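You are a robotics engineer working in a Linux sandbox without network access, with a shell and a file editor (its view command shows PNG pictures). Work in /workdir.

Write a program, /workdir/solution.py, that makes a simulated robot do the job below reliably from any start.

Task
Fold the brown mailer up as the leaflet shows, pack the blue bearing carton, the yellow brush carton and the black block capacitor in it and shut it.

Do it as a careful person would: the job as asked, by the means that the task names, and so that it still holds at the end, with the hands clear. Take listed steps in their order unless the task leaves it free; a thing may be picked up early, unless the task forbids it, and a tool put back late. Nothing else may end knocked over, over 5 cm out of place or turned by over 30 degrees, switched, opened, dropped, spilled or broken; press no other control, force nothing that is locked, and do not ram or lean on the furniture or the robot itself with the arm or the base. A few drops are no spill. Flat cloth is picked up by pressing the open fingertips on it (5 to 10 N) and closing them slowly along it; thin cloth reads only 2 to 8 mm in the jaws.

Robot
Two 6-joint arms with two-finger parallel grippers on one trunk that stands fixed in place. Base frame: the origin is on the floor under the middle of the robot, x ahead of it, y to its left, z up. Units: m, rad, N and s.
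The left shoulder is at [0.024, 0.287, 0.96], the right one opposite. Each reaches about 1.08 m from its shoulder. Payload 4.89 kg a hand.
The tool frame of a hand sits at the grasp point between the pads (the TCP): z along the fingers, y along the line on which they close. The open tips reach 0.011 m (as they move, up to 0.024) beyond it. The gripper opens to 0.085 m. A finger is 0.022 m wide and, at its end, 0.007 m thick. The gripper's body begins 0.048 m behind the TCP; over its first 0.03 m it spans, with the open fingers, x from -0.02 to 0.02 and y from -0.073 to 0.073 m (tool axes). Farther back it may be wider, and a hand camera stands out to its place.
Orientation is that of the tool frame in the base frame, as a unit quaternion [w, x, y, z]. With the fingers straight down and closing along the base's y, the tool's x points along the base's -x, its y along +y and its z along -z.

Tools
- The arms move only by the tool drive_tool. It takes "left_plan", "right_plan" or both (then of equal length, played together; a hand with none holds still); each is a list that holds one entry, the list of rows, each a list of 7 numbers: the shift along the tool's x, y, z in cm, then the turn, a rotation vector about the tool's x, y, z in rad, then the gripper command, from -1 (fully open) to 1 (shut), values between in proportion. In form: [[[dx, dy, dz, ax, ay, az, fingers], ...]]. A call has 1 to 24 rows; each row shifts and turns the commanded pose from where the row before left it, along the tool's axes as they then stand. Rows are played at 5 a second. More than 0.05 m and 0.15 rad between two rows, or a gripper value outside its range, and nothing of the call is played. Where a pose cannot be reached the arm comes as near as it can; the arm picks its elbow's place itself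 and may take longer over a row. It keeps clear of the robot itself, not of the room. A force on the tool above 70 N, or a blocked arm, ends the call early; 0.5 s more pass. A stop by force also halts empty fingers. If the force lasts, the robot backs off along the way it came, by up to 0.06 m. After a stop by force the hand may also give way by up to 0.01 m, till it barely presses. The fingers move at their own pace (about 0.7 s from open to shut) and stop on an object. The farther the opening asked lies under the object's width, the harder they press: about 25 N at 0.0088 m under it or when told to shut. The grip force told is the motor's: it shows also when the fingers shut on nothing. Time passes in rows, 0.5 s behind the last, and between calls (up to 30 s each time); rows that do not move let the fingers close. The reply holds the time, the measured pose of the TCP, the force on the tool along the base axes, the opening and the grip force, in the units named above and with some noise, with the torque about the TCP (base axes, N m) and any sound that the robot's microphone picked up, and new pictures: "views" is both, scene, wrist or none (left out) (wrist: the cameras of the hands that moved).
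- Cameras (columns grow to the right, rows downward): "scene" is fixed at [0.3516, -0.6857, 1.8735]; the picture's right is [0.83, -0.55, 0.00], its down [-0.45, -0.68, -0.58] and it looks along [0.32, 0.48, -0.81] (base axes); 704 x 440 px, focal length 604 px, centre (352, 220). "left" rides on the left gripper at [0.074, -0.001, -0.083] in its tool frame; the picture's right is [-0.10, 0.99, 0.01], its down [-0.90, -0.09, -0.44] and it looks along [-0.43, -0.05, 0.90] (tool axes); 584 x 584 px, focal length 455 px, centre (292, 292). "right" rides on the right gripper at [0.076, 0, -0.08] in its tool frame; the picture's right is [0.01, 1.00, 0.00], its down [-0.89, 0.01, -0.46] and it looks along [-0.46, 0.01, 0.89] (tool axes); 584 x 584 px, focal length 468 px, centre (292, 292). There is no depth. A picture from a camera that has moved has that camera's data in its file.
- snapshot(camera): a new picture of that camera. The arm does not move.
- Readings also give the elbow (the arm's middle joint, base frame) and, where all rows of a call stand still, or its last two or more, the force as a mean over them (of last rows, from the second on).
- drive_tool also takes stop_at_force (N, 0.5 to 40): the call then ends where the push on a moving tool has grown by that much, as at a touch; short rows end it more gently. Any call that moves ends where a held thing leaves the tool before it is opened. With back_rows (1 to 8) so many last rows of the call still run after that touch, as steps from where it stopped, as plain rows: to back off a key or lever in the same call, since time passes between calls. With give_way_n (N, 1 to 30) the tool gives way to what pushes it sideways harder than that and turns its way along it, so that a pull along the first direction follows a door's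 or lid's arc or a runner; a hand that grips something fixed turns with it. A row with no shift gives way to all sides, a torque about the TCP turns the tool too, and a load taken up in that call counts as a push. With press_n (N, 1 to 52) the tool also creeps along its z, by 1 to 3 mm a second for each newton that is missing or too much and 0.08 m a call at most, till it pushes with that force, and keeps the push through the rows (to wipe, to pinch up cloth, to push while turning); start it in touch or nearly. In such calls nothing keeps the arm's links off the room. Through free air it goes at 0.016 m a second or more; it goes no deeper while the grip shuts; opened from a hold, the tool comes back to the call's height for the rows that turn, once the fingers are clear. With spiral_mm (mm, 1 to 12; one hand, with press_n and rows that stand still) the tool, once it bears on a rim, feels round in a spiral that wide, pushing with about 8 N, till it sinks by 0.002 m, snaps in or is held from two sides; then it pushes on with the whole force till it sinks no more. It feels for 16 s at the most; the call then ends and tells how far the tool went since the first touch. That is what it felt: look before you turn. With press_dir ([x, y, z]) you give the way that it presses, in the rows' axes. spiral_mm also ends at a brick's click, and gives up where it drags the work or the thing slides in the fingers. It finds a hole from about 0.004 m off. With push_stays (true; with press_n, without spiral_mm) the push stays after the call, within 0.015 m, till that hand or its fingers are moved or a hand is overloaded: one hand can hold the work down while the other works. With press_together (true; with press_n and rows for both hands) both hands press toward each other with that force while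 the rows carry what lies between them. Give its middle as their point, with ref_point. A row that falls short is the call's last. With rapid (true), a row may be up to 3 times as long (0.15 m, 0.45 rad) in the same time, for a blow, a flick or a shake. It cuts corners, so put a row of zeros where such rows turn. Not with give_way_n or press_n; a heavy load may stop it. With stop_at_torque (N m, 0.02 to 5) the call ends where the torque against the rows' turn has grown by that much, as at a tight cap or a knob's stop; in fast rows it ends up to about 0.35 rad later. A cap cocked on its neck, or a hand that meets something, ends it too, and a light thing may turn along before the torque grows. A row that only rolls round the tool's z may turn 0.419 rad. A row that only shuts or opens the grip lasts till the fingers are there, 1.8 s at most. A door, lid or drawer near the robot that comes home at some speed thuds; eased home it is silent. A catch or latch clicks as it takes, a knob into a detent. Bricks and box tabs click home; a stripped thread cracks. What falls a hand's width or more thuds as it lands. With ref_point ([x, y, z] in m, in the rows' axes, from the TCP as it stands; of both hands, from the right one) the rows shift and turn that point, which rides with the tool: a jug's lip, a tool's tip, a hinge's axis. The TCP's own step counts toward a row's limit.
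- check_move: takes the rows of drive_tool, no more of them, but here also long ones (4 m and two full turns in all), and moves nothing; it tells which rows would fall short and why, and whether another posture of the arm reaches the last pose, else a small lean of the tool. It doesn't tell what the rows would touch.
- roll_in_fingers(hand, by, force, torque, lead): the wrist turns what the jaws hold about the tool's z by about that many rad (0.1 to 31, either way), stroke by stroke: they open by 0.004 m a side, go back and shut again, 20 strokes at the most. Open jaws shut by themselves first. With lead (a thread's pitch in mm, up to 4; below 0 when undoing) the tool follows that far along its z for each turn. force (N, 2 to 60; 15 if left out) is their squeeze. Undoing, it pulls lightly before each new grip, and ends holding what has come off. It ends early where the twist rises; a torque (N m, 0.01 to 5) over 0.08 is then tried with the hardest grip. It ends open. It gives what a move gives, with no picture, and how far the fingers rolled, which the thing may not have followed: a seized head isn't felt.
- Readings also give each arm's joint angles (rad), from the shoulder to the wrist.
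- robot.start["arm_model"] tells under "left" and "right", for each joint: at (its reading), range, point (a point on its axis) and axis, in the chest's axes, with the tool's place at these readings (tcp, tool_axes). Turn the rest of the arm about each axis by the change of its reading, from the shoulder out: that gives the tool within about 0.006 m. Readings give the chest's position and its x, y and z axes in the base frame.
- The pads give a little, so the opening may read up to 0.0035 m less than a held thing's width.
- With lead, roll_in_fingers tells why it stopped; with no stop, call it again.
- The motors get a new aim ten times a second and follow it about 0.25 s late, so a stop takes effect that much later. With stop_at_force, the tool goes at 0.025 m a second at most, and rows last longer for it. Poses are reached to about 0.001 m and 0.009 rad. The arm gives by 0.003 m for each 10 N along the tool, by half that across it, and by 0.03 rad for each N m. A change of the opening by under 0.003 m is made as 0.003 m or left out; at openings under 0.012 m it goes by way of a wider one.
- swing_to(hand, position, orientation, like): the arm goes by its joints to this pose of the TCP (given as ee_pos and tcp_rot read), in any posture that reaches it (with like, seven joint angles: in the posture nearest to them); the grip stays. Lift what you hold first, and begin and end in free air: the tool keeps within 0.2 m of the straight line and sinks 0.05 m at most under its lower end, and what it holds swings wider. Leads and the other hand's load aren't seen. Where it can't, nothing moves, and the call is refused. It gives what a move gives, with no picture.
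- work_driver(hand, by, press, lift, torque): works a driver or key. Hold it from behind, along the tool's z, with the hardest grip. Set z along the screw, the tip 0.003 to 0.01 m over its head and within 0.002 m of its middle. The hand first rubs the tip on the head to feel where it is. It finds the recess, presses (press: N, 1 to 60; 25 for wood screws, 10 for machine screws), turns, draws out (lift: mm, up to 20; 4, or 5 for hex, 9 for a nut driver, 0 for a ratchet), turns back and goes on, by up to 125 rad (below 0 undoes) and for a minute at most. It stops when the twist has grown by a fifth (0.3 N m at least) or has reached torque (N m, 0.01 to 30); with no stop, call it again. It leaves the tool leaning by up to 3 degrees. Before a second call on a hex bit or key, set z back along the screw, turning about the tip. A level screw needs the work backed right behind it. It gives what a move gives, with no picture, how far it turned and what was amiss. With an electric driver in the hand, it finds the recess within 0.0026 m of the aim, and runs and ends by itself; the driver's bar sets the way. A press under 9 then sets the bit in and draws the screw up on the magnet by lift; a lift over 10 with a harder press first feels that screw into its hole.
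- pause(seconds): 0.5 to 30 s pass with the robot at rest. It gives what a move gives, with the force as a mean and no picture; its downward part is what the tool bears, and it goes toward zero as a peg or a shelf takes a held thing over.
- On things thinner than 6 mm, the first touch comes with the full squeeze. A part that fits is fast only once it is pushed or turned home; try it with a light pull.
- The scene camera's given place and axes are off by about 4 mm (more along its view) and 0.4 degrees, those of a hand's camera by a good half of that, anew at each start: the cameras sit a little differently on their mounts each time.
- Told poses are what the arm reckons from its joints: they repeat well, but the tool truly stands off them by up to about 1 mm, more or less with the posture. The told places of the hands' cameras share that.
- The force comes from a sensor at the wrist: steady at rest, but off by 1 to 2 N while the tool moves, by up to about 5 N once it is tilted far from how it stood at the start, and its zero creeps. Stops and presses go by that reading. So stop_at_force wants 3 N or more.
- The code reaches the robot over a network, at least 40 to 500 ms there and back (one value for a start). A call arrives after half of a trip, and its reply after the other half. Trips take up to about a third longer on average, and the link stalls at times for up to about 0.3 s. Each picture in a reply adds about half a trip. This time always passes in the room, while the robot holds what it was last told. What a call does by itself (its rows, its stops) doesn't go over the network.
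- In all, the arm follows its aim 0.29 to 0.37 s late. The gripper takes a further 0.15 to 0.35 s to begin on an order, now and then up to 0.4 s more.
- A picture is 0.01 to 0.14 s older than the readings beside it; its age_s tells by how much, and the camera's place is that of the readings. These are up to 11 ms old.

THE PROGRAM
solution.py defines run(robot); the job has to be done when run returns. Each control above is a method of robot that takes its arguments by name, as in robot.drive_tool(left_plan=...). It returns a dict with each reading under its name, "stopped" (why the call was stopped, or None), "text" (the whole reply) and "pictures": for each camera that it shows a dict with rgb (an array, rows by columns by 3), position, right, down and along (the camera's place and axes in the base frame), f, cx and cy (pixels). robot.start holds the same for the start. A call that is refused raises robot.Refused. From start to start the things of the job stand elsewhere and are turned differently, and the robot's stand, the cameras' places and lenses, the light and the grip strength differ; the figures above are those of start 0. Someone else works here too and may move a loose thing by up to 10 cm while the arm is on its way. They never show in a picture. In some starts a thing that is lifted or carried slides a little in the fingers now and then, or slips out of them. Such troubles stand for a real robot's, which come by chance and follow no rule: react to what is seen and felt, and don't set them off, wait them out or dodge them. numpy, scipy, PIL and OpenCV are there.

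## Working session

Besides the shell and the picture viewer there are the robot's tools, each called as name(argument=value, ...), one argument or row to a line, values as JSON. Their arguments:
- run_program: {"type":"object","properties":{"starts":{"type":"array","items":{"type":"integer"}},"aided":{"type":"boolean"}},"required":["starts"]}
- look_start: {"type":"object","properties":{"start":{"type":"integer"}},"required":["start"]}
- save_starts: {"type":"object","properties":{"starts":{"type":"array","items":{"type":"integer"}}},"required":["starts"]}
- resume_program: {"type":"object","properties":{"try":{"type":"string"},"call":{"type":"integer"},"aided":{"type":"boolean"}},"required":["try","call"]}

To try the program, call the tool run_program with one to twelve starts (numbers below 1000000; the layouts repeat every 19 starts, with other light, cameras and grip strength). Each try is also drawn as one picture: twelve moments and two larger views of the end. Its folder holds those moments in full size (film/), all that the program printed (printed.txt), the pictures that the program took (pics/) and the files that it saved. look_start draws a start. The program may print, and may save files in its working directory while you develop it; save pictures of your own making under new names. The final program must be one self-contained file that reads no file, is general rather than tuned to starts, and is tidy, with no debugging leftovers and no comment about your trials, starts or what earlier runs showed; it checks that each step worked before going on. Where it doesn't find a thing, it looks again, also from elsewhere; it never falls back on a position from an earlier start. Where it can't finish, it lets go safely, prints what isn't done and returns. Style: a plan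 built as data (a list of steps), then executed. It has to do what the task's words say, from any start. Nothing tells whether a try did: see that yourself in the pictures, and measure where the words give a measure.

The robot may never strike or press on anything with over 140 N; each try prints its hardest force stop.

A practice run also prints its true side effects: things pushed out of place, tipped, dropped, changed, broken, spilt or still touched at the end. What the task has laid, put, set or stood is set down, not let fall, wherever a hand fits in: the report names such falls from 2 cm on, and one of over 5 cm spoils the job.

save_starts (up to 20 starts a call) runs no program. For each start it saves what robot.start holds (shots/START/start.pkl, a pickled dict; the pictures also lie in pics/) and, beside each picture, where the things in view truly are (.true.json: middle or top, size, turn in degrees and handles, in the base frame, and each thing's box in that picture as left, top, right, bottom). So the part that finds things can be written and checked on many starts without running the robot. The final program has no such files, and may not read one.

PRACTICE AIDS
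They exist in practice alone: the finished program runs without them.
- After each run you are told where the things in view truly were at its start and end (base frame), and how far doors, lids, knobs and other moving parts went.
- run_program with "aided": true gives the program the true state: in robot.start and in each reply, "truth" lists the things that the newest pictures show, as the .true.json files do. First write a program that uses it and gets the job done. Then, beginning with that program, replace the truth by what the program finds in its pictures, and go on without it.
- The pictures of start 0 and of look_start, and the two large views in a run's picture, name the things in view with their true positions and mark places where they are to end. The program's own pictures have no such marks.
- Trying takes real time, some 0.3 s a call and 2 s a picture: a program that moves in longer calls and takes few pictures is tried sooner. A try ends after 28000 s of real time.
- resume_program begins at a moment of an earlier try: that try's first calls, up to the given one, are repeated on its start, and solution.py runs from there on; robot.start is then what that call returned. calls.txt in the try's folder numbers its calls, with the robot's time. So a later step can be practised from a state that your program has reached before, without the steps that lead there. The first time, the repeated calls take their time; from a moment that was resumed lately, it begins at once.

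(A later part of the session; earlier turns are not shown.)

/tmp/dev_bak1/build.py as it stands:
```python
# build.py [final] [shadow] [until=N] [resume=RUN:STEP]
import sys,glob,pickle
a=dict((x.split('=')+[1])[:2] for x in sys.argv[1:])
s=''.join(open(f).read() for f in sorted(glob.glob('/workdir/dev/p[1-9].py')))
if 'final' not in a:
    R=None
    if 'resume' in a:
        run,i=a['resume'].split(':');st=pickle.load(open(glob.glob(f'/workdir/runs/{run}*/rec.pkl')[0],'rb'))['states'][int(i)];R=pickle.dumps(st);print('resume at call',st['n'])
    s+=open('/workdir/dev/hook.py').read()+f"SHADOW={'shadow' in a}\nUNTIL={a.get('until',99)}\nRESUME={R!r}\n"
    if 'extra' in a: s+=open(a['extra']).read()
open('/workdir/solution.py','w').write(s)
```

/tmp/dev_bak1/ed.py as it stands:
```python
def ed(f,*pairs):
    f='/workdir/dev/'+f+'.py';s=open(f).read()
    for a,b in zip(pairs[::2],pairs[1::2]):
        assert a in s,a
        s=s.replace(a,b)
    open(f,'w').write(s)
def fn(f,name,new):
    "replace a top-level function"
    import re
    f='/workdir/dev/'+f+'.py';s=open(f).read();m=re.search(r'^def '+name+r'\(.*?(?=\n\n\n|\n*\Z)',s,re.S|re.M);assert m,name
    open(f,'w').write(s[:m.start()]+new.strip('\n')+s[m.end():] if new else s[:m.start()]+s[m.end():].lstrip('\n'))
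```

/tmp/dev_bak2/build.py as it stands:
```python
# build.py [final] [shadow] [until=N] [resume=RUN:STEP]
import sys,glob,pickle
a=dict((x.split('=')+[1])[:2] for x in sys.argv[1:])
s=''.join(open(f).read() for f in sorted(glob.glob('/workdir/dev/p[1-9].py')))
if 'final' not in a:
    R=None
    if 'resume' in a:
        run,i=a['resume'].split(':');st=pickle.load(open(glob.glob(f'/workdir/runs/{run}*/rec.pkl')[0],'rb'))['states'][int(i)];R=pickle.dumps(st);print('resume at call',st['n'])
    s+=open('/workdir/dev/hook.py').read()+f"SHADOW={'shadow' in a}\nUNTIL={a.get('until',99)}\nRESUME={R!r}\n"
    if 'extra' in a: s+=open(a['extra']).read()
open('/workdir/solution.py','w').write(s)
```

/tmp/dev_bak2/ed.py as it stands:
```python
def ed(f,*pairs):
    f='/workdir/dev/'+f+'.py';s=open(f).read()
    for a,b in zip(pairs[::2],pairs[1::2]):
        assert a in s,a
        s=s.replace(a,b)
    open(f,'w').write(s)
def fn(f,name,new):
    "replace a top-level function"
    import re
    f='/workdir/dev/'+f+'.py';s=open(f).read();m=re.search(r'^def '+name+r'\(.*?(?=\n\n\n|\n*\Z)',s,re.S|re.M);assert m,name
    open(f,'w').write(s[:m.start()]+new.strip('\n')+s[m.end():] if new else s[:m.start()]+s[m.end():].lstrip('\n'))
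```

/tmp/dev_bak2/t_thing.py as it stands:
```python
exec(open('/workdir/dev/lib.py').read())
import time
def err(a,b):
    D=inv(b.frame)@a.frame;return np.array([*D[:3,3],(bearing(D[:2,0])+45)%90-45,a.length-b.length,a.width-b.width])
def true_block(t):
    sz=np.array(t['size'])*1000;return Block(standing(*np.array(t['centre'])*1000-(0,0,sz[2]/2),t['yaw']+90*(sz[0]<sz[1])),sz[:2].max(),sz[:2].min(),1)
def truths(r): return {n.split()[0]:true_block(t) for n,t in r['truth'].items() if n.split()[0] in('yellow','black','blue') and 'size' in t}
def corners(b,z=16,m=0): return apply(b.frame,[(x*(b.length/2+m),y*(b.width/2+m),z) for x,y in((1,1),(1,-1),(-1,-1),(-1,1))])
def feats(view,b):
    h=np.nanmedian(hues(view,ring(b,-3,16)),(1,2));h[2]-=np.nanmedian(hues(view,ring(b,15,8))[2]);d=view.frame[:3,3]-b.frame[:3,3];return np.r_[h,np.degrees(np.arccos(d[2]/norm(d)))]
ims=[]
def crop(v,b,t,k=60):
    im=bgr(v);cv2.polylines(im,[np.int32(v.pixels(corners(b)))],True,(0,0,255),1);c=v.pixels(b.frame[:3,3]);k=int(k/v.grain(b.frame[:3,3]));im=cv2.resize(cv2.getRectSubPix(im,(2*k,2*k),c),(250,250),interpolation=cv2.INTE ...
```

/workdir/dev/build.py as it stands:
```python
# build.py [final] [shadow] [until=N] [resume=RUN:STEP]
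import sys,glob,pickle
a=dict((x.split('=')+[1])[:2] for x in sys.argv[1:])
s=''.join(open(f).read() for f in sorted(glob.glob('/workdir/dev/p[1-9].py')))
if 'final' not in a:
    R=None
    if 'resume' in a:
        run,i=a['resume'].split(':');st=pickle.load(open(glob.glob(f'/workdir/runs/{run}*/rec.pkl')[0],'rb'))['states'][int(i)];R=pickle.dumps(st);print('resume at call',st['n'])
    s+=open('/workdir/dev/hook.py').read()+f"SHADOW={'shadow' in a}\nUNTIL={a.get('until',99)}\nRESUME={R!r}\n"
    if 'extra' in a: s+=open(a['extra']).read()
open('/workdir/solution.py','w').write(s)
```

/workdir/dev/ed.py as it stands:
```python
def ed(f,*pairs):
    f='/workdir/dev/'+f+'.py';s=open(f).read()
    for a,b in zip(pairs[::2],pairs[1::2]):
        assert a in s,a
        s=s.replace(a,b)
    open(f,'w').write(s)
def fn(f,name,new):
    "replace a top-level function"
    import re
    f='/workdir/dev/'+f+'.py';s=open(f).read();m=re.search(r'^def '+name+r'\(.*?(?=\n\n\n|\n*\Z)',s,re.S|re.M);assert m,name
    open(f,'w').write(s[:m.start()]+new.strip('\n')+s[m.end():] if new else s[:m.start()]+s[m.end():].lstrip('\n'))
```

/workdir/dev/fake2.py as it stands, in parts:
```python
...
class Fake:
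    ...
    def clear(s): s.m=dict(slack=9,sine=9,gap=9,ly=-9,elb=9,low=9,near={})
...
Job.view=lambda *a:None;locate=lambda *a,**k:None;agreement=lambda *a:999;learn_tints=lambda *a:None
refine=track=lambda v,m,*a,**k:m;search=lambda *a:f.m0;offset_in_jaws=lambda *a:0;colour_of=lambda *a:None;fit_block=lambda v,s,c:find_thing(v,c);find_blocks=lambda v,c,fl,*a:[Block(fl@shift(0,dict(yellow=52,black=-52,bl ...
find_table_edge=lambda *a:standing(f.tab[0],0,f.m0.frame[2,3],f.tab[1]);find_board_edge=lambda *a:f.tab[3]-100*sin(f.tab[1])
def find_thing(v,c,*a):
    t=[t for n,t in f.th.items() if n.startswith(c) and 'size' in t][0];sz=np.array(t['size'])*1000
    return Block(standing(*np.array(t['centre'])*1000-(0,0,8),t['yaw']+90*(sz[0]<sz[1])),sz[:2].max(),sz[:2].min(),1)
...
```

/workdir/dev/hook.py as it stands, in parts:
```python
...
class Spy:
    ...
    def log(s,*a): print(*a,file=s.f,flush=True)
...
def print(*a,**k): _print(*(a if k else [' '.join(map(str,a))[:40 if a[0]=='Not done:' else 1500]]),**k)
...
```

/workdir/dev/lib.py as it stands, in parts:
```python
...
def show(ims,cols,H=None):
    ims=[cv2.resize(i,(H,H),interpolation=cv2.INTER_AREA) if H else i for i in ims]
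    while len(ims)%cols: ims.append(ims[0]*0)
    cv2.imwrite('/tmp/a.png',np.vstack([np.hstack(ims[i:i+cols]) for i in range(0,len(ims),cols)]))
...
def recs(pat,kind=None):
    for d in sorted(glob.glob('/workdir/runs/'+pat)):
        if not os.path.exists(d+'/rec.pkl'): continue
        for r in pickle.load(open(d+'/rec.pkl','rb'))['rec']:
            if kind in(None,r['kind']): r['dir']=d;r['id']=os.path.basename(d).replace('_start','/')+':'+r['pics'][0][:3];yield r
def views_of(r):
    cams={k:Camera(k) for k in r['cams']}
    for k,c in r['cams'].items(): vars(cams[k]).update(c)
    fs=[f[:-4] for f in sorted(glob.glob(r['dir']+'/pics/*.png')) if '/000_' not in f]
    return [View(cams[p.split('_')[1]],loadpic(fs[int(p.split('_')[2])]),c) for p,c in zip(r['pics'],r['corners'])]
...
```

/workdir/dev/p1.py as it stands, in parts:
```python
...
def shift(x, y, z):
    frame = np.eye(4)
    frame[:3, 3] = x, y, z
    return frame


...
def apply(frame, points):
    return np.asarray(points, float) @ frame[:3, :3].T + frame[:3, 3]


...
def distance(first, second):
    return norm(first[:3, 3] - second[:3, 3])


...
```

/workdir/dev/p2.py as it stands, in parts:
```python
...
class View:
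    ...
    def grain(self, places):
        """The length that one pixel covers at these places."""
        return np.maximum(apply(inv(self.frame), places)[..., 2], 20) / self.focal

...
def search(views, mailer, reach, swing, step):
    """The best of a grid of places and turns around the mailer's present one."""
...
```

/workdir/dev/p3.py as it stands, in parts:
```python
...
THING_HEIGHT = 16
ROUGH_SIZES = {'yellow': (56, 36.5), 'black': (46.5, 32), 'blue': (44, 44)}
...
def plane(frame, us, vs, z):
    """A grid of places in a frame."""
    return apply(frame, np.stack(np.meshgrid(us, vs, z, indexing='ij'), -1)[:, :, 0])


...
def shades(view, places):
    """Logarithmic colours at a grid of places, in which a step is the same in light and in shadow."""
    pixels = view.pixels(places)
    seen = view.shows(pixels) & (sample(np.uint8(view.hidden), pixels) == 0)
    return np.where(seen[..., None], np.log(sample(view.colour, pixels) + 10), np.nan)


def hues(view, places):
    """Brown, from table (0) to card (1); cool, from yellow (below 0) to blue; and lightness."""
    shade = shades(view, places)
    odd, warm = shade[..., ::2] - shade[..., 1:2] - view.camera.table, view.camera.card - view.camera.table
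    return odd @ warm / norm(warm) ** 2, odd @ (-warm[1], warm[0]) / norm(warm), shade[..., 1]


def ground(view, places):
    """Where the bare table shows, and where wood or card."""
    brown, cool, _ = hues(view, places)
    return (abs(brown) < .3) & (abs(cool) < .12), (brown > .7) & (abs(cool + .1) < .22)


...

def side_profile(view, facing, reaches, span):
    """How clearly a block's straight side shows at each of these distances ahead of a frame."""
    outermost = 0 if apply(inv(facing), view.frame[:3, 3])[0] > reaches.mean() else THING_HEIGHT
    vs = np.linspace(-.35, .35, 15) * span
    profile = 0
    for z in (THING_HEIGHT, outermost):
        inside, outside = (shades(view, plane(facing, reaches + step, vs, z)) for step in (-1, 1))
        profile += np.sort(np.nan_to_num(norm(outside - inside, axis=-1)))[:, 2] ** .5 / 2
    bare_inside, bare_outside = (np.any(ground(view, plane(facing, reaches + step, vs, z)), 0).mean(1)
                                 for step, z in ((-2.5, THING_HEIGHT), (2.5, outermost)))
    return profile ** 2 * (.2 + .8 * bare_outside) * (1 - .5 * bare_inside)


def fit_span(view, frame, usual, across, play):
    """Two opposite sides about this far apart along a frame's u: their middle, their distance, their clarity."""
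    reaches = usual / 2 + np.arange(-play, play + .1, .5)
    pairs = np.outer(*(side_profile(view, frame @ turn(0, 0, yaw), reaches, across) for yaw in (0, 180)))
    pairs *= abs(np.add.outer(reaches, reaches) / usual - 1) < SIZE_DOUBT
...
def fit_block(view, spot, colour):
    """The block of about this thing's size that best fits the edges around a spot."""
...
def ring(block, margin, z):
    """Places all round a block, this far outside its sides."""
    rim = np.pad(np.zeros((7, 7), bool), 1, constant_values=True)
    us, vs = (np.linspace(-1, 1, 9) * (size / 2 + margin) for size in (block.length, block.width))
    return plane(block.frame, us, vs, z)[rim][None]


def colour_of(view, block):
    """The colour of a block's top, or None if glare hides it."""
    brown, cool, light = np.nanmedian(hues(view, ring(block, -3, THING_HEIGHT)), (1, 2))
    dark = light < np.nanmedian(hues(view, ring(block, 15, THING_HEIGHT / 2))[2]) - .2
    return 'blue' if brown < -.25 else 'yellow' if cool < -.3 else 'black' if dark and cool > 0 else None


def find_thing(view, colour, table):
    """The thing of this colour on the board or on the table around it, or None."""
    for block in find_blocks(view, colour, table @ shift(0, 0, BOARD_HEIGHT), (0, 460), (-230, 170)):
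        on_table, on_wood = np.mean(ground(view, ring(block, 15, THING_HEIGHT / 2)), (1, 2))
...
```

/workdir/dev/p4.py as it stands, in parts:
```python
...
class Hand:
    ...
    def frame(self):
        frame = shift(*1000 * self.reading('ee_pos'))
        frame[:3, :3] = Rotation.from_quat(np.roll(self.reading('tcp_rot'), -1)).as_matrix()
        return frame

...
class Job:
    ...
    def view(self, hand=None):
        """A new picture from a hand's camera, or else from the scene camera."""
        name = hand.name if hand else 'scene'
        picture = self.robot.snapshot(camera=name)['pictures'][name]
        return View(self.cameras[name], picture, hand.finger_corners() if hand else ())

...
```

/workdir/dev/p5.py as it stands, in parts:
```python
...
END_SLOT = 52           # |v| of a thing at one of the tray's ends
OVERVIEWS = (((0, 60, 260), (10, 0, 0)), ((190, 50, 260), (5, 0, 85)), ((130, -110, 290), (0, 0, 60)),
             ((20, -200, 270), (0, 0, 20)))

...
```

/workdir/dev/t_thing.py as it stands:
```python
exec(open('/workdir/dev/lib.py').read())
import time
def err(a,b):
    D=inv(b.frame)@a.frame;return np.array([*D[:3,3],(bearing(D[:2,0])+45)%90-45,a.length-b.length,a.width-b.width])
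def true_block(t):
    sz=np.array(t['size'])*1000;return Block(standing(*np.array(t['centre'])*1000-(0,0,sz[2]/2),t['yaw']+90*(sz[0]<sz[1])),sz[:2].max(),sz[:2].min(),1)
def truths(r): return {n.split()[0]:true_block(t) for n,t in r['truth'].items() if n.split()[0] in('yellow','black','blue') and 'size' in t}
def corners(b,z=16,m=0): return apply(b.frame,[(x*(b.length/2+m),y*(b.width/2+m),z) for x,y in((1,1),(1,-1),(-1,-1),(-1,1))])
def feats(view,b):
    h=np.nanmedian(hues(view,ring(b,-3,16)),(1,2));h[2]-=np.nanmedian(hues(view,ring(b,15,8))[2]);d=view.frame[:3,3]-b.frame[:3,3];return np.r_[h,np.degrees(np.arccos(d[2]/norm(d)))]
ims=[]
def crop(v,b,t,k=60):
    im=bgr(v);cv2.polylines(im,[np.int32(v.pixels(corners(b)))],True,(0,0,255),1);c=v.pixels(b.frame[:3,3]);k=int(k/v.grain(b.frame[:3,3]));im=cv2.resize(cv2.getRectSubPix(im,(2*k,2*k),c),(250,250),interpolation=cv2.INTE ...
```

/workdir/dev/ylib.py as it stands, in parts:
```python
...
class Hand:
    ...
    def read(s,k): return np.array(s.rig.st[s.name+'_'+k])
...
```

View /tmp/a.png

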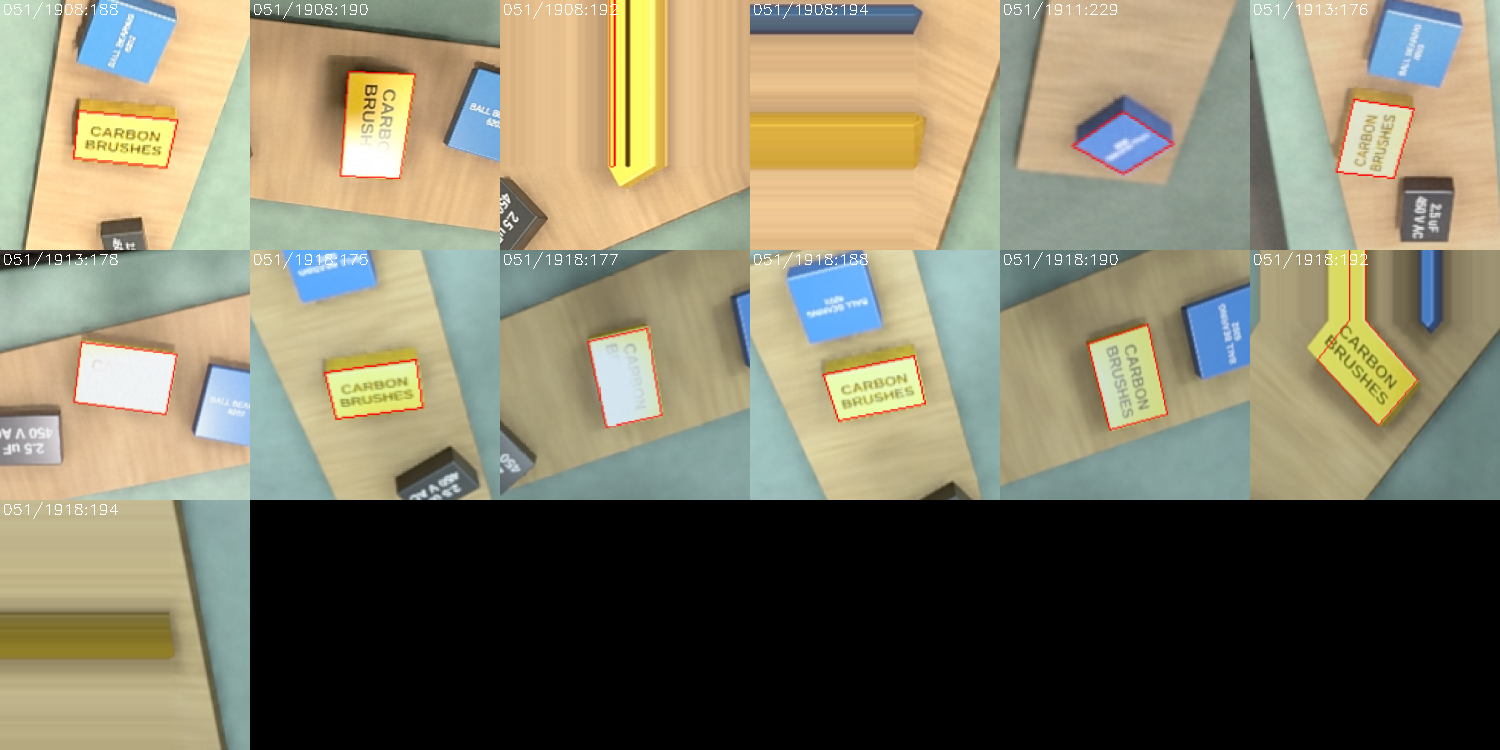

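```bash
cd /workdir && cat > /tmp/e3.py <<'E'
exec(open('/workdir/dev/ed.py').read())
fn('p3','side_profile','''
def side_profile(view, facing, reaches, span):
    """How clearly a block's straight side shows at each of these distances ahead of a frame."""
    outermost = 0 if apply(inv(facing), view.frame[:3, 3])[0] > reaches.mean() else THING_HEIGHT
    blur = max(1, 2 * view.grain(facing[:3, 3]))

    def lines(beyond, z):
        return plane(facing, reaches + beyond, np.linspace(-.35, .35, 15) * span, z)

    profile = 0
    for z in (THING_HEIGHT, outermost):
        steps = norm(shades(view, lines(blur, z)) - shades(view, lines(-blur, z)), axis=-1)
        profile += np.sort(np.nan_to_num(steps))[:, 2] ** .5 / 2
    bare_inside = np.any(ground(view, lines(-1.5 - blur, THING_HEIGHT)), 0).mean(1)
    bare_outside = np.any(ground(view, lines(1.5 + blur, outermost)), 0).mean(1)
    return profile ** 2 * (.2 + .8 * bare_outside) * (1 - .5 * bare_inside)
''')
fn('p3','colour_of','''
def colour_of(view, block):
    """The colour of a block's top, or None. Glare bleaches the yellow one, which is then told by its shape."""
    brown, cool, light = np.nanmedian(hues(view, ring(block, -3, THING_HEIGHT)), (1, 2))
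    lighter = light - np.nanmedian(hues(view, ring(block, 15, THING_HEIGHT / 2))[2])
    bleached = lighter > .15 and block.length > 1.38 * block.width
    if brown < -.25:
        return 'blue'
    return 'yellow' if cool < -.3 or bleached else 'black' if lighter < -.2 and cool > 0 else None
''')
ed('p5',"""((130, -110, 290), (0, 0, 60)),
             ((20, -200, 270), (0, 0, 20)))""","""((110, -20, 250), (5, -10, 0)),
             ((110, -90, 280), (0, 0, 50)))""")
E
python3 /tmp/e3.py
cat > dev/t9.py <<'E'
exec(open('/workdir/dev/t_thing.py').read())
import multiprocessing as mp,warnings;warnings.simplefilter('ignore');cv2.setNumThreads(1)
_lb=likely_blocks
def one(r):
    global likely_blocks
    v=views_of(r)[0];out=[];ims.clear()
    if v.camera.name=='scene' or v.frame[2,3]-r['table'][2,3]<280: return out,[]
    T=truths(r);sp=_lb(v,r['table']@shift(0,0,9.5),(0,460),(-230,170));likely_blocks=lambda *a:sp
    for c in ROUGH_SIZES:
        b=find_thing(v,c,r['table']);t=T.get(c)
        there=t and t.frame[2,3]-r['table'][2,3]>6 and np.isfinite(shades(v,corners(t,8,5)[None])).all()
        if b and(not t or distance(b.frame,t.frame)>20): print('FALSE',r['id'],c,f'{b.clarity:.2f}');crop(v,b,'false '+c)
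        elif b: e=err(b,t);out.append((c,*e,*feats(v,b),b.clarity));abs(e[:4]).max()>4 and(print('OFF',r['id'],c,e),crop(v,b,'off'))
        elif there: f=fit_block(v,t.frame,c);print('MISS',r['id'],c,feats(v,f),f'{f.clarity:.2f}');crop(v,f,'miss')
    return out,list(ims)
R=mp.Pool(2).map(one,list(recs(sys.argv[1],'thing')),1);O=sum([r[0] for r in R],[]);I=sum([r[1] for r in R],[])
for c in ROUGH_SIZES:
    F=np.array([o[1:] for o in O if o[0]==c]);print(c,len(F),F[:,:6].std(0),np.percentile(F[:,6:],(0,50,100),0).T.round(2).tolist())
I and show(I[:18],6)
E
time OMP_NUM_THREADS=1 OPENBLAS_NUM_THREADS=1 python3 dev/t9.py '0[45]*' 2>&1 | tail -30
```

```text
MISS 050/1904:175 blue [-0.16  0.39  0.36 15.08] 0.93
MISS 050/1904:183 blue [-0.19  0.4   0.35 15.05] 0.94
MISS 050/1904:179 blue [-0.17  0.4   0.36 14.94] 0.95
MISS 050/1904:187 blue [-0.19  0.4   0.36 14.98] 0.96
yellow 30 [0.88 0.76 0.91 0.55 0.61 0.71] [[0.04, 0.67, 1.97], [-0.7, -0.16, 0.33], [0.23, 0.49, 0.68], [7.42, 15.98, 46.75], [0.34, 0.86, 1.14]]
black 51 [0.89 0.89 0.84 0.79 1.29 1.12] [[0.17, 0.36, 0.66], [0.13, 0.2, 0.31], [-1.01, -0.8, -0.3], [6.21, 25.63, 51.48], [0.55, 0.88, 1.19]]
blue 66 [1.09 0.83 0.66 0.51 0.51 0.56] [[-2.12, -1.24, -0.42], [0.24, 0.44, 0.66], [-0.24, -0.06, 0.18], [9.8, 15.84, 51.8], [0.61, 0.87, 1.04]]
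real	4m55.839s
user	9m41.616s
sys	0m2.414s
```

```bash
cd /workdir && python3 - <<'E'
exec(open('/workdir/dev/ed.py').read())
ed('p3',"if brown < -.25:","if brown < -.1 and cool > .15:")
E
python3 dev/fake2.py; python3 dev/build.py resume=051_start1908:20 until=24
```

```text
5 fold up the back wall  slack 10@2 low 16@15
21 pack the black block capacitor  slack 22@2
22 pack the blue bearing carton  slack 22@11
28 fold in the left wing  gap 28@13
resume at call 185
```

resume_program(
  try="051_start1908",
  call=185,
  aided=true,
)

```text
start 1908: the program ran to its end; ended at 519 s after 87 calls; force stops 0; side effects: mailer front is still touched; picture: runs/052_start1908/film.png
truly, at the start (base frame, m): brown mailer middle [0.782, -0.064, 0.74], turned -76.0 degrees; blue bearing carton middle [0.727, -0.359, 0.755], turned 149.0 degrees; brown mailer inside top [0.785, -0.063, 0.741], turned -76.0 degrees; yellow brush carton middle [0.796, -0.373, 0.755], turned 72.0 degrees; black block capacitor middle [0.899, -0.392, 0.755], turned -2.0 degrees; brown mailer left front ear middle [0.682, 0.028, 0.74], turned to -0.0 degrees (shut 90.0, open 0.0); brown mailer left wall top middle [0.74, 0.104, 0.74], turned to -0.0 degrees (shut 90.0, open 0.0); brown mailer left inner wall middle [0.731, 0.141, 0.74], turned to -0.0 degrees (shut 90.0, open 0.0); brown mailer left outer wall middle [0.749, 0.066, 0.74], turned to -0.0 degrees (shut 90.0, open 0.0); brown mailer front wall middle [0.707, -0.082, 0.74], turned to -0.0 degrees (shut 90.0, open 0.0); brown mailer left back ear middle [0.828, 0.064, 0.74], turned to 0.0 degrees (shut 90.0, open 0.0); brown mailer back wall middle [0.857, -0.045, 0.74], turned to -0.0 degrees (shut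 90.0, open 0.0); brown mailer left lid wing middle [0.901, 0.081, 0.74], turned to 0.0 degrees (shut 90.0, open 0.0); brown mailer right front ear middle [0.736, -0.191, 0.74], turned to -0.0 degrees (shut 90.0, open 0.0); order board middle [0.81, -0.375, 0.743], turned -113.0 degrees; brown mailer lid middle [0.93, -0.027, 0.74], turned to -0.0 degrees (shut 90.0, open 0.0)
truly, at the end (base frame, m): brown mailer middle [0.752, -0.012, 0.74], turned -96.0 degrees; blue bearing carton middle [0.755, -0.012, 0.749], turned 174.0 degrees; brown mailer inside top [0.756, -0.012, 0.741], turned -96.0 degrees; yellow brush carton middle [0.761, 0.046, 0.749], turned -6.0 degrees; black block capacitor middle [0.752, -0.066, 0.749], turned -6.0 degrees; brown mailer left front ear middle [0.738, 0.085, 0.774], turned to 89.3 degrees (shut 90.0, open 0.0); brown mailer left wall top middle [0.762, 0.083, 0.811], turned to 94.7 degrees (shut 90.0, open 0.0); brown mailer left inner wall middle [0.762, 0.079, 0.776], turned to 84.7 degrees (shut 90.0, open 0.0); brown mailer left outer wall middle [0.762, 0.086, 0.776], turned to 89.6 degrees (shut 90.0, open 0.0); brown mailer front wall middle [0.71, -0.007, 0.775], turned to 89.7 degrees (shut 90.0, open 0.0); brown mailer left back ear middle [0.804, 0.078, 0.778], turned to 89.1 degrees (shut 90.0, open 0.0); brown mailer back wall middle [0.81, -0.018, 0.771], turned to 60.9 degrees (shut 90.0, open 0.0); brown mailer right wall top middle [0.742, -0.107, 0.811], turned to 94.0 degrees (shut 90.0, open 0.0); brown mailer left lid wing middle [0.858, 0.089, 0.834], turned to 0.1 degrees (shut 90.0, open 0.0); brown mailer lid middle [0.847, -0.022, 0.836], turned to 0.0 degrees (shut 90.0, open 0.0); brown mailer right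 lid wing middle [0.834, -0.133, 0.834], turned to 0.0 degrees (shut 90.0, open 0.0)
truly, parts that move: brown mailer left front ear turns from 90 (shut) to 0 (open) degrees: -0 at the start, -0 to 132.4 on the way, 89.3 at the end; brown mailer left wall top turns from 90 (shut) to 0 (open) degrees: -0 at the start, -0 to 99.8 on the way, 94.7 at the end; brown mailer left inner wall turns from 90 (shut) to 0 (open) degrees: -0 at the start, -0 to 99.7 on the way, 84.7 at the end; brown mailer left outer wall turns from 90 (shut) to 0 (open) degrees: -0 at the start, -0.1 to 90.3 on the way, 89.6 at the end; brown mailer front wall turns from 90 (shut) to 0 (open) degrees: -0 at the start, -0 to 114.5 on the way, 89.7 at the end; brown mailer left back ear turns from 90 (shut) to 0 (open) degrees: 0 at the start, 0 to 127.1 on the way, 89.1 at the end; brown mailer back wall turns from 90 (shut) to 0 (open) degrees: -0 at the start, -0 to 120 on the way, 60.9 at the end; brown mailer left lid wing turns from 90 (shut) to 0 (open) degrees: 0 at the start, 0 to 0.1 on the way, 0.1 at the end
```

```bash
cd /workdir; grep -h "thing \|hover\|offset\|in tray\|CHECK\|SLIP" runs/052*/log.txt | cut -c1-100 | sed 's/  */ /g'; cat > dev/sum.py <<'E'
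# sum.py RUNGLOB: one line a try: what was measured, and what was odd
import sys,glob,re
for d in sorted(glob.glob('/workdir/runs/'+sys.argv[1])):
    L=open(d+'/log.txt').read().split('\n');o=[];n=[];step=''
    for l in L:
        if l.startswith('#'): step=l.split()[0]
        elif l.startswith('  see'):
            o+=[x for x in re.findall(r'[A-Z]+=-?\d+',l) if not x.startswith('B=')];n.append(sum(eval(re.search(r' n(\[.*?\])',l)[1])))
            mv=[float(x) for x in re.search(r'moved\[(.*?)\]',l)[1].split()]
            if max(map(abs,mv))>8: o.append(f'{step}moved{[round(x) for x in mv]}')
        elif 'CHECK' in l or 'SLIPPED' in l: o.append(step+l.split()[0])
        elif l.startswith('  thing') and 'none' in l: o.append(step+'none')
        elif l.startswith('  !') and not re.search('click|left the tool|push|grown|touch',l): o.append(step+l[4:90])
    print(d.split('start')[1],int(d.split('start')[1])%19,'nmin',min(n or [0]),' '.join(o).replace('=',''))
E
python3 dev/sum.py '051*'; python3 dev/build.py
```

```text
 thing 188_right_0 yellow [161.5 -82.1 9.5] 59x38 c0.72 err[-0.2 0.7 -0. ] true [60. 39. 15.]
 hover 59x38 c0.77 [-0.7 0.2 -0. ]
 offset 0.25 201 [ 1.4 -0.2 -5.7]
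 in tray True 1 [52.7]
 thing 214_right_6 black [267. -90.4 9.5] 40x29 c0.84 err[ 0.3 -0.2 -1. ] true [44. 30. 15.]
 hover 43x29 c0.75 [-0.4 -0.2 -1. ]
 offset -2.75 227 [ 0.7 -0.5 -8.5]
 in tray True 1 [ 52.7 -49.3]
 thing 240_right_12 blue [ 91.2 -75.1 9.5] 43x44 c0.97 err[0.9 0.1 0. ] true [44. 44. 16.]
 hover 44x43 c0.92 [ 1.2 -0.1 -90. ]
 offset 0.0 253 [ 1.3 -0.4 -5.8]
 in tray True 1 [ 52.7 -49.3 -0.4]
1908 8 nmin 260 #16 ['stopped in row 19 (left hand): the force on the tool changed by as much as was ask #3moved[12, -21, 11] #3CHECK LBE70 LFE70 RBE70 RFE68 RO38 RO88 LO38 LO90 F88 LI90 #20none #20none #20none #20none
1911 11 nmin 213 #16 ['stopped in row 18 (left hand): the force on the tool changed by as much as was ask #3moved[18, -14, -4] LBE74 LFE72 RBE74 RFE72 RO42 RO87 RI90 LO46 RI90 LO90 RI90 RI90 F88 RI90 RI90 #20194 ['stopped in row 9 (right hand): the force on the tool changed by as much as was a RI90 #21220 ['stopped in row 9 (right hand): the force on the tool changed by as much as was a #22none RI90 #22248 ['stopped in row 9 (right hand): the force on the tool changed by as much as was a RW88 RI90 RI90 LW88 RI90 RI90 T27 T57 L90 T87 L90 RI90
1913 13 nmin 159 #16 ['stopped in row 22 (left hand): the force on the tool changed by as much as was ask #3moved[21, -3, -8] LBE72 LFE69 RBE70 RFE69 RO45 RO88 RI90 LO33 RI90 LO88 LR90 RI90 LR90 RI90 F88 LR90 LI90 RI90 #20none #20none LR90 LI90 RI90 #20197 ['stopped in row 9 (right hand): the force on the tool changed by as much as was a LR90 LI90 RI90 #21223 ['stopped in row 9 (right hand): the force on the tool changed by as much as was a LR90 LI90 RI90 #22249 ['stopped in row 9 (right hand): the force on the tool changed by as much as was a LR90 LI90 LR90 LI90 LR90 LI90 LR90 LI90 LR90 LI90 RW87 LR90 LI90 RI90 LR90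 LI90 RI90 LR90 LI90 LW88 RI90 LR90 LI90 RI90 T27 LR90 LI90 T57 LR90 LI90 L92 T86 LR90 LI90 L92 LR90 LI90
1914 14 nmin 280 #16 ['stopped in row 20 (left hand): the force on the tool changed by as much as was ask LBE72 LFE72 RBE74 RFE74 RO45 RO88 RI90 LO38 RI90 LO90 RI90 RI90 F90 LI90 RI90 LI90 RI90 #20196 ['stopped in row 9 (right hand): the force on the tool changed by as much as was a LI90 RI90 #21222 ['stopped in row 9 (right hand): the force on the tool changed by as much as was a LI90 RI90 #22248 ['stopped in row 9 (right hand): the force on the tool changed by as much as was a LI90 LI90 RI90 LI90 RI90 LI90 RI90 LI90 RI90 RW87 LI90 RI90 LI90 RI90 LI90 LW90 RI90 LI90 RI90 T27 LI90 T56 LI90 L88 T87 LI90 L93
1916 16 nmin 265 #16 ['stopped in row 20 (left hand): the force on the tool changed by as much as was ask #3moved[15, -6, -6] LBE70 LFE72 RBE74 RFE72 RO38 RO88 RI90 LO38 RI90 LO90 RI90 RI90 F88 RI90 RI90 #20193 ['stopped in row 9 (right hand): the force on the tool changed by as much as was a RI90 RI90 #22245 ['stopped in row 8 (right hand): the force on the tool changed by as much as was a RI90 RI90 RI90 RI90 RW87 RI90 RI90 LW87 RI90 RI90 T27 T57 L96 T81 L94 T82 RI90
1918 18 nmin 332 #16 ['stopped in row 21 (left hand): the force on the tool changed by as much as was ask LBE70 LFE70 RBE74 RFE69 RO42 RO88 RI90 LO38 RI90 LO88 RI90 RI90 F88 RI90 #20none #20none #20184 ['stopped in row 8 (right hand): the force on the tool changed by as much as was a #20CHECK #20none #20none #20none #20none
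```

```bash
cd /workdir && sed -i "s/click|left the tool|push|grown|touch/click|left the tool|as much as/" dev/sum.py && python3 dev/build.py && tail -3 solution.py
```

```text
SHADOW=False
UNTIL=99
RESUME=None
```

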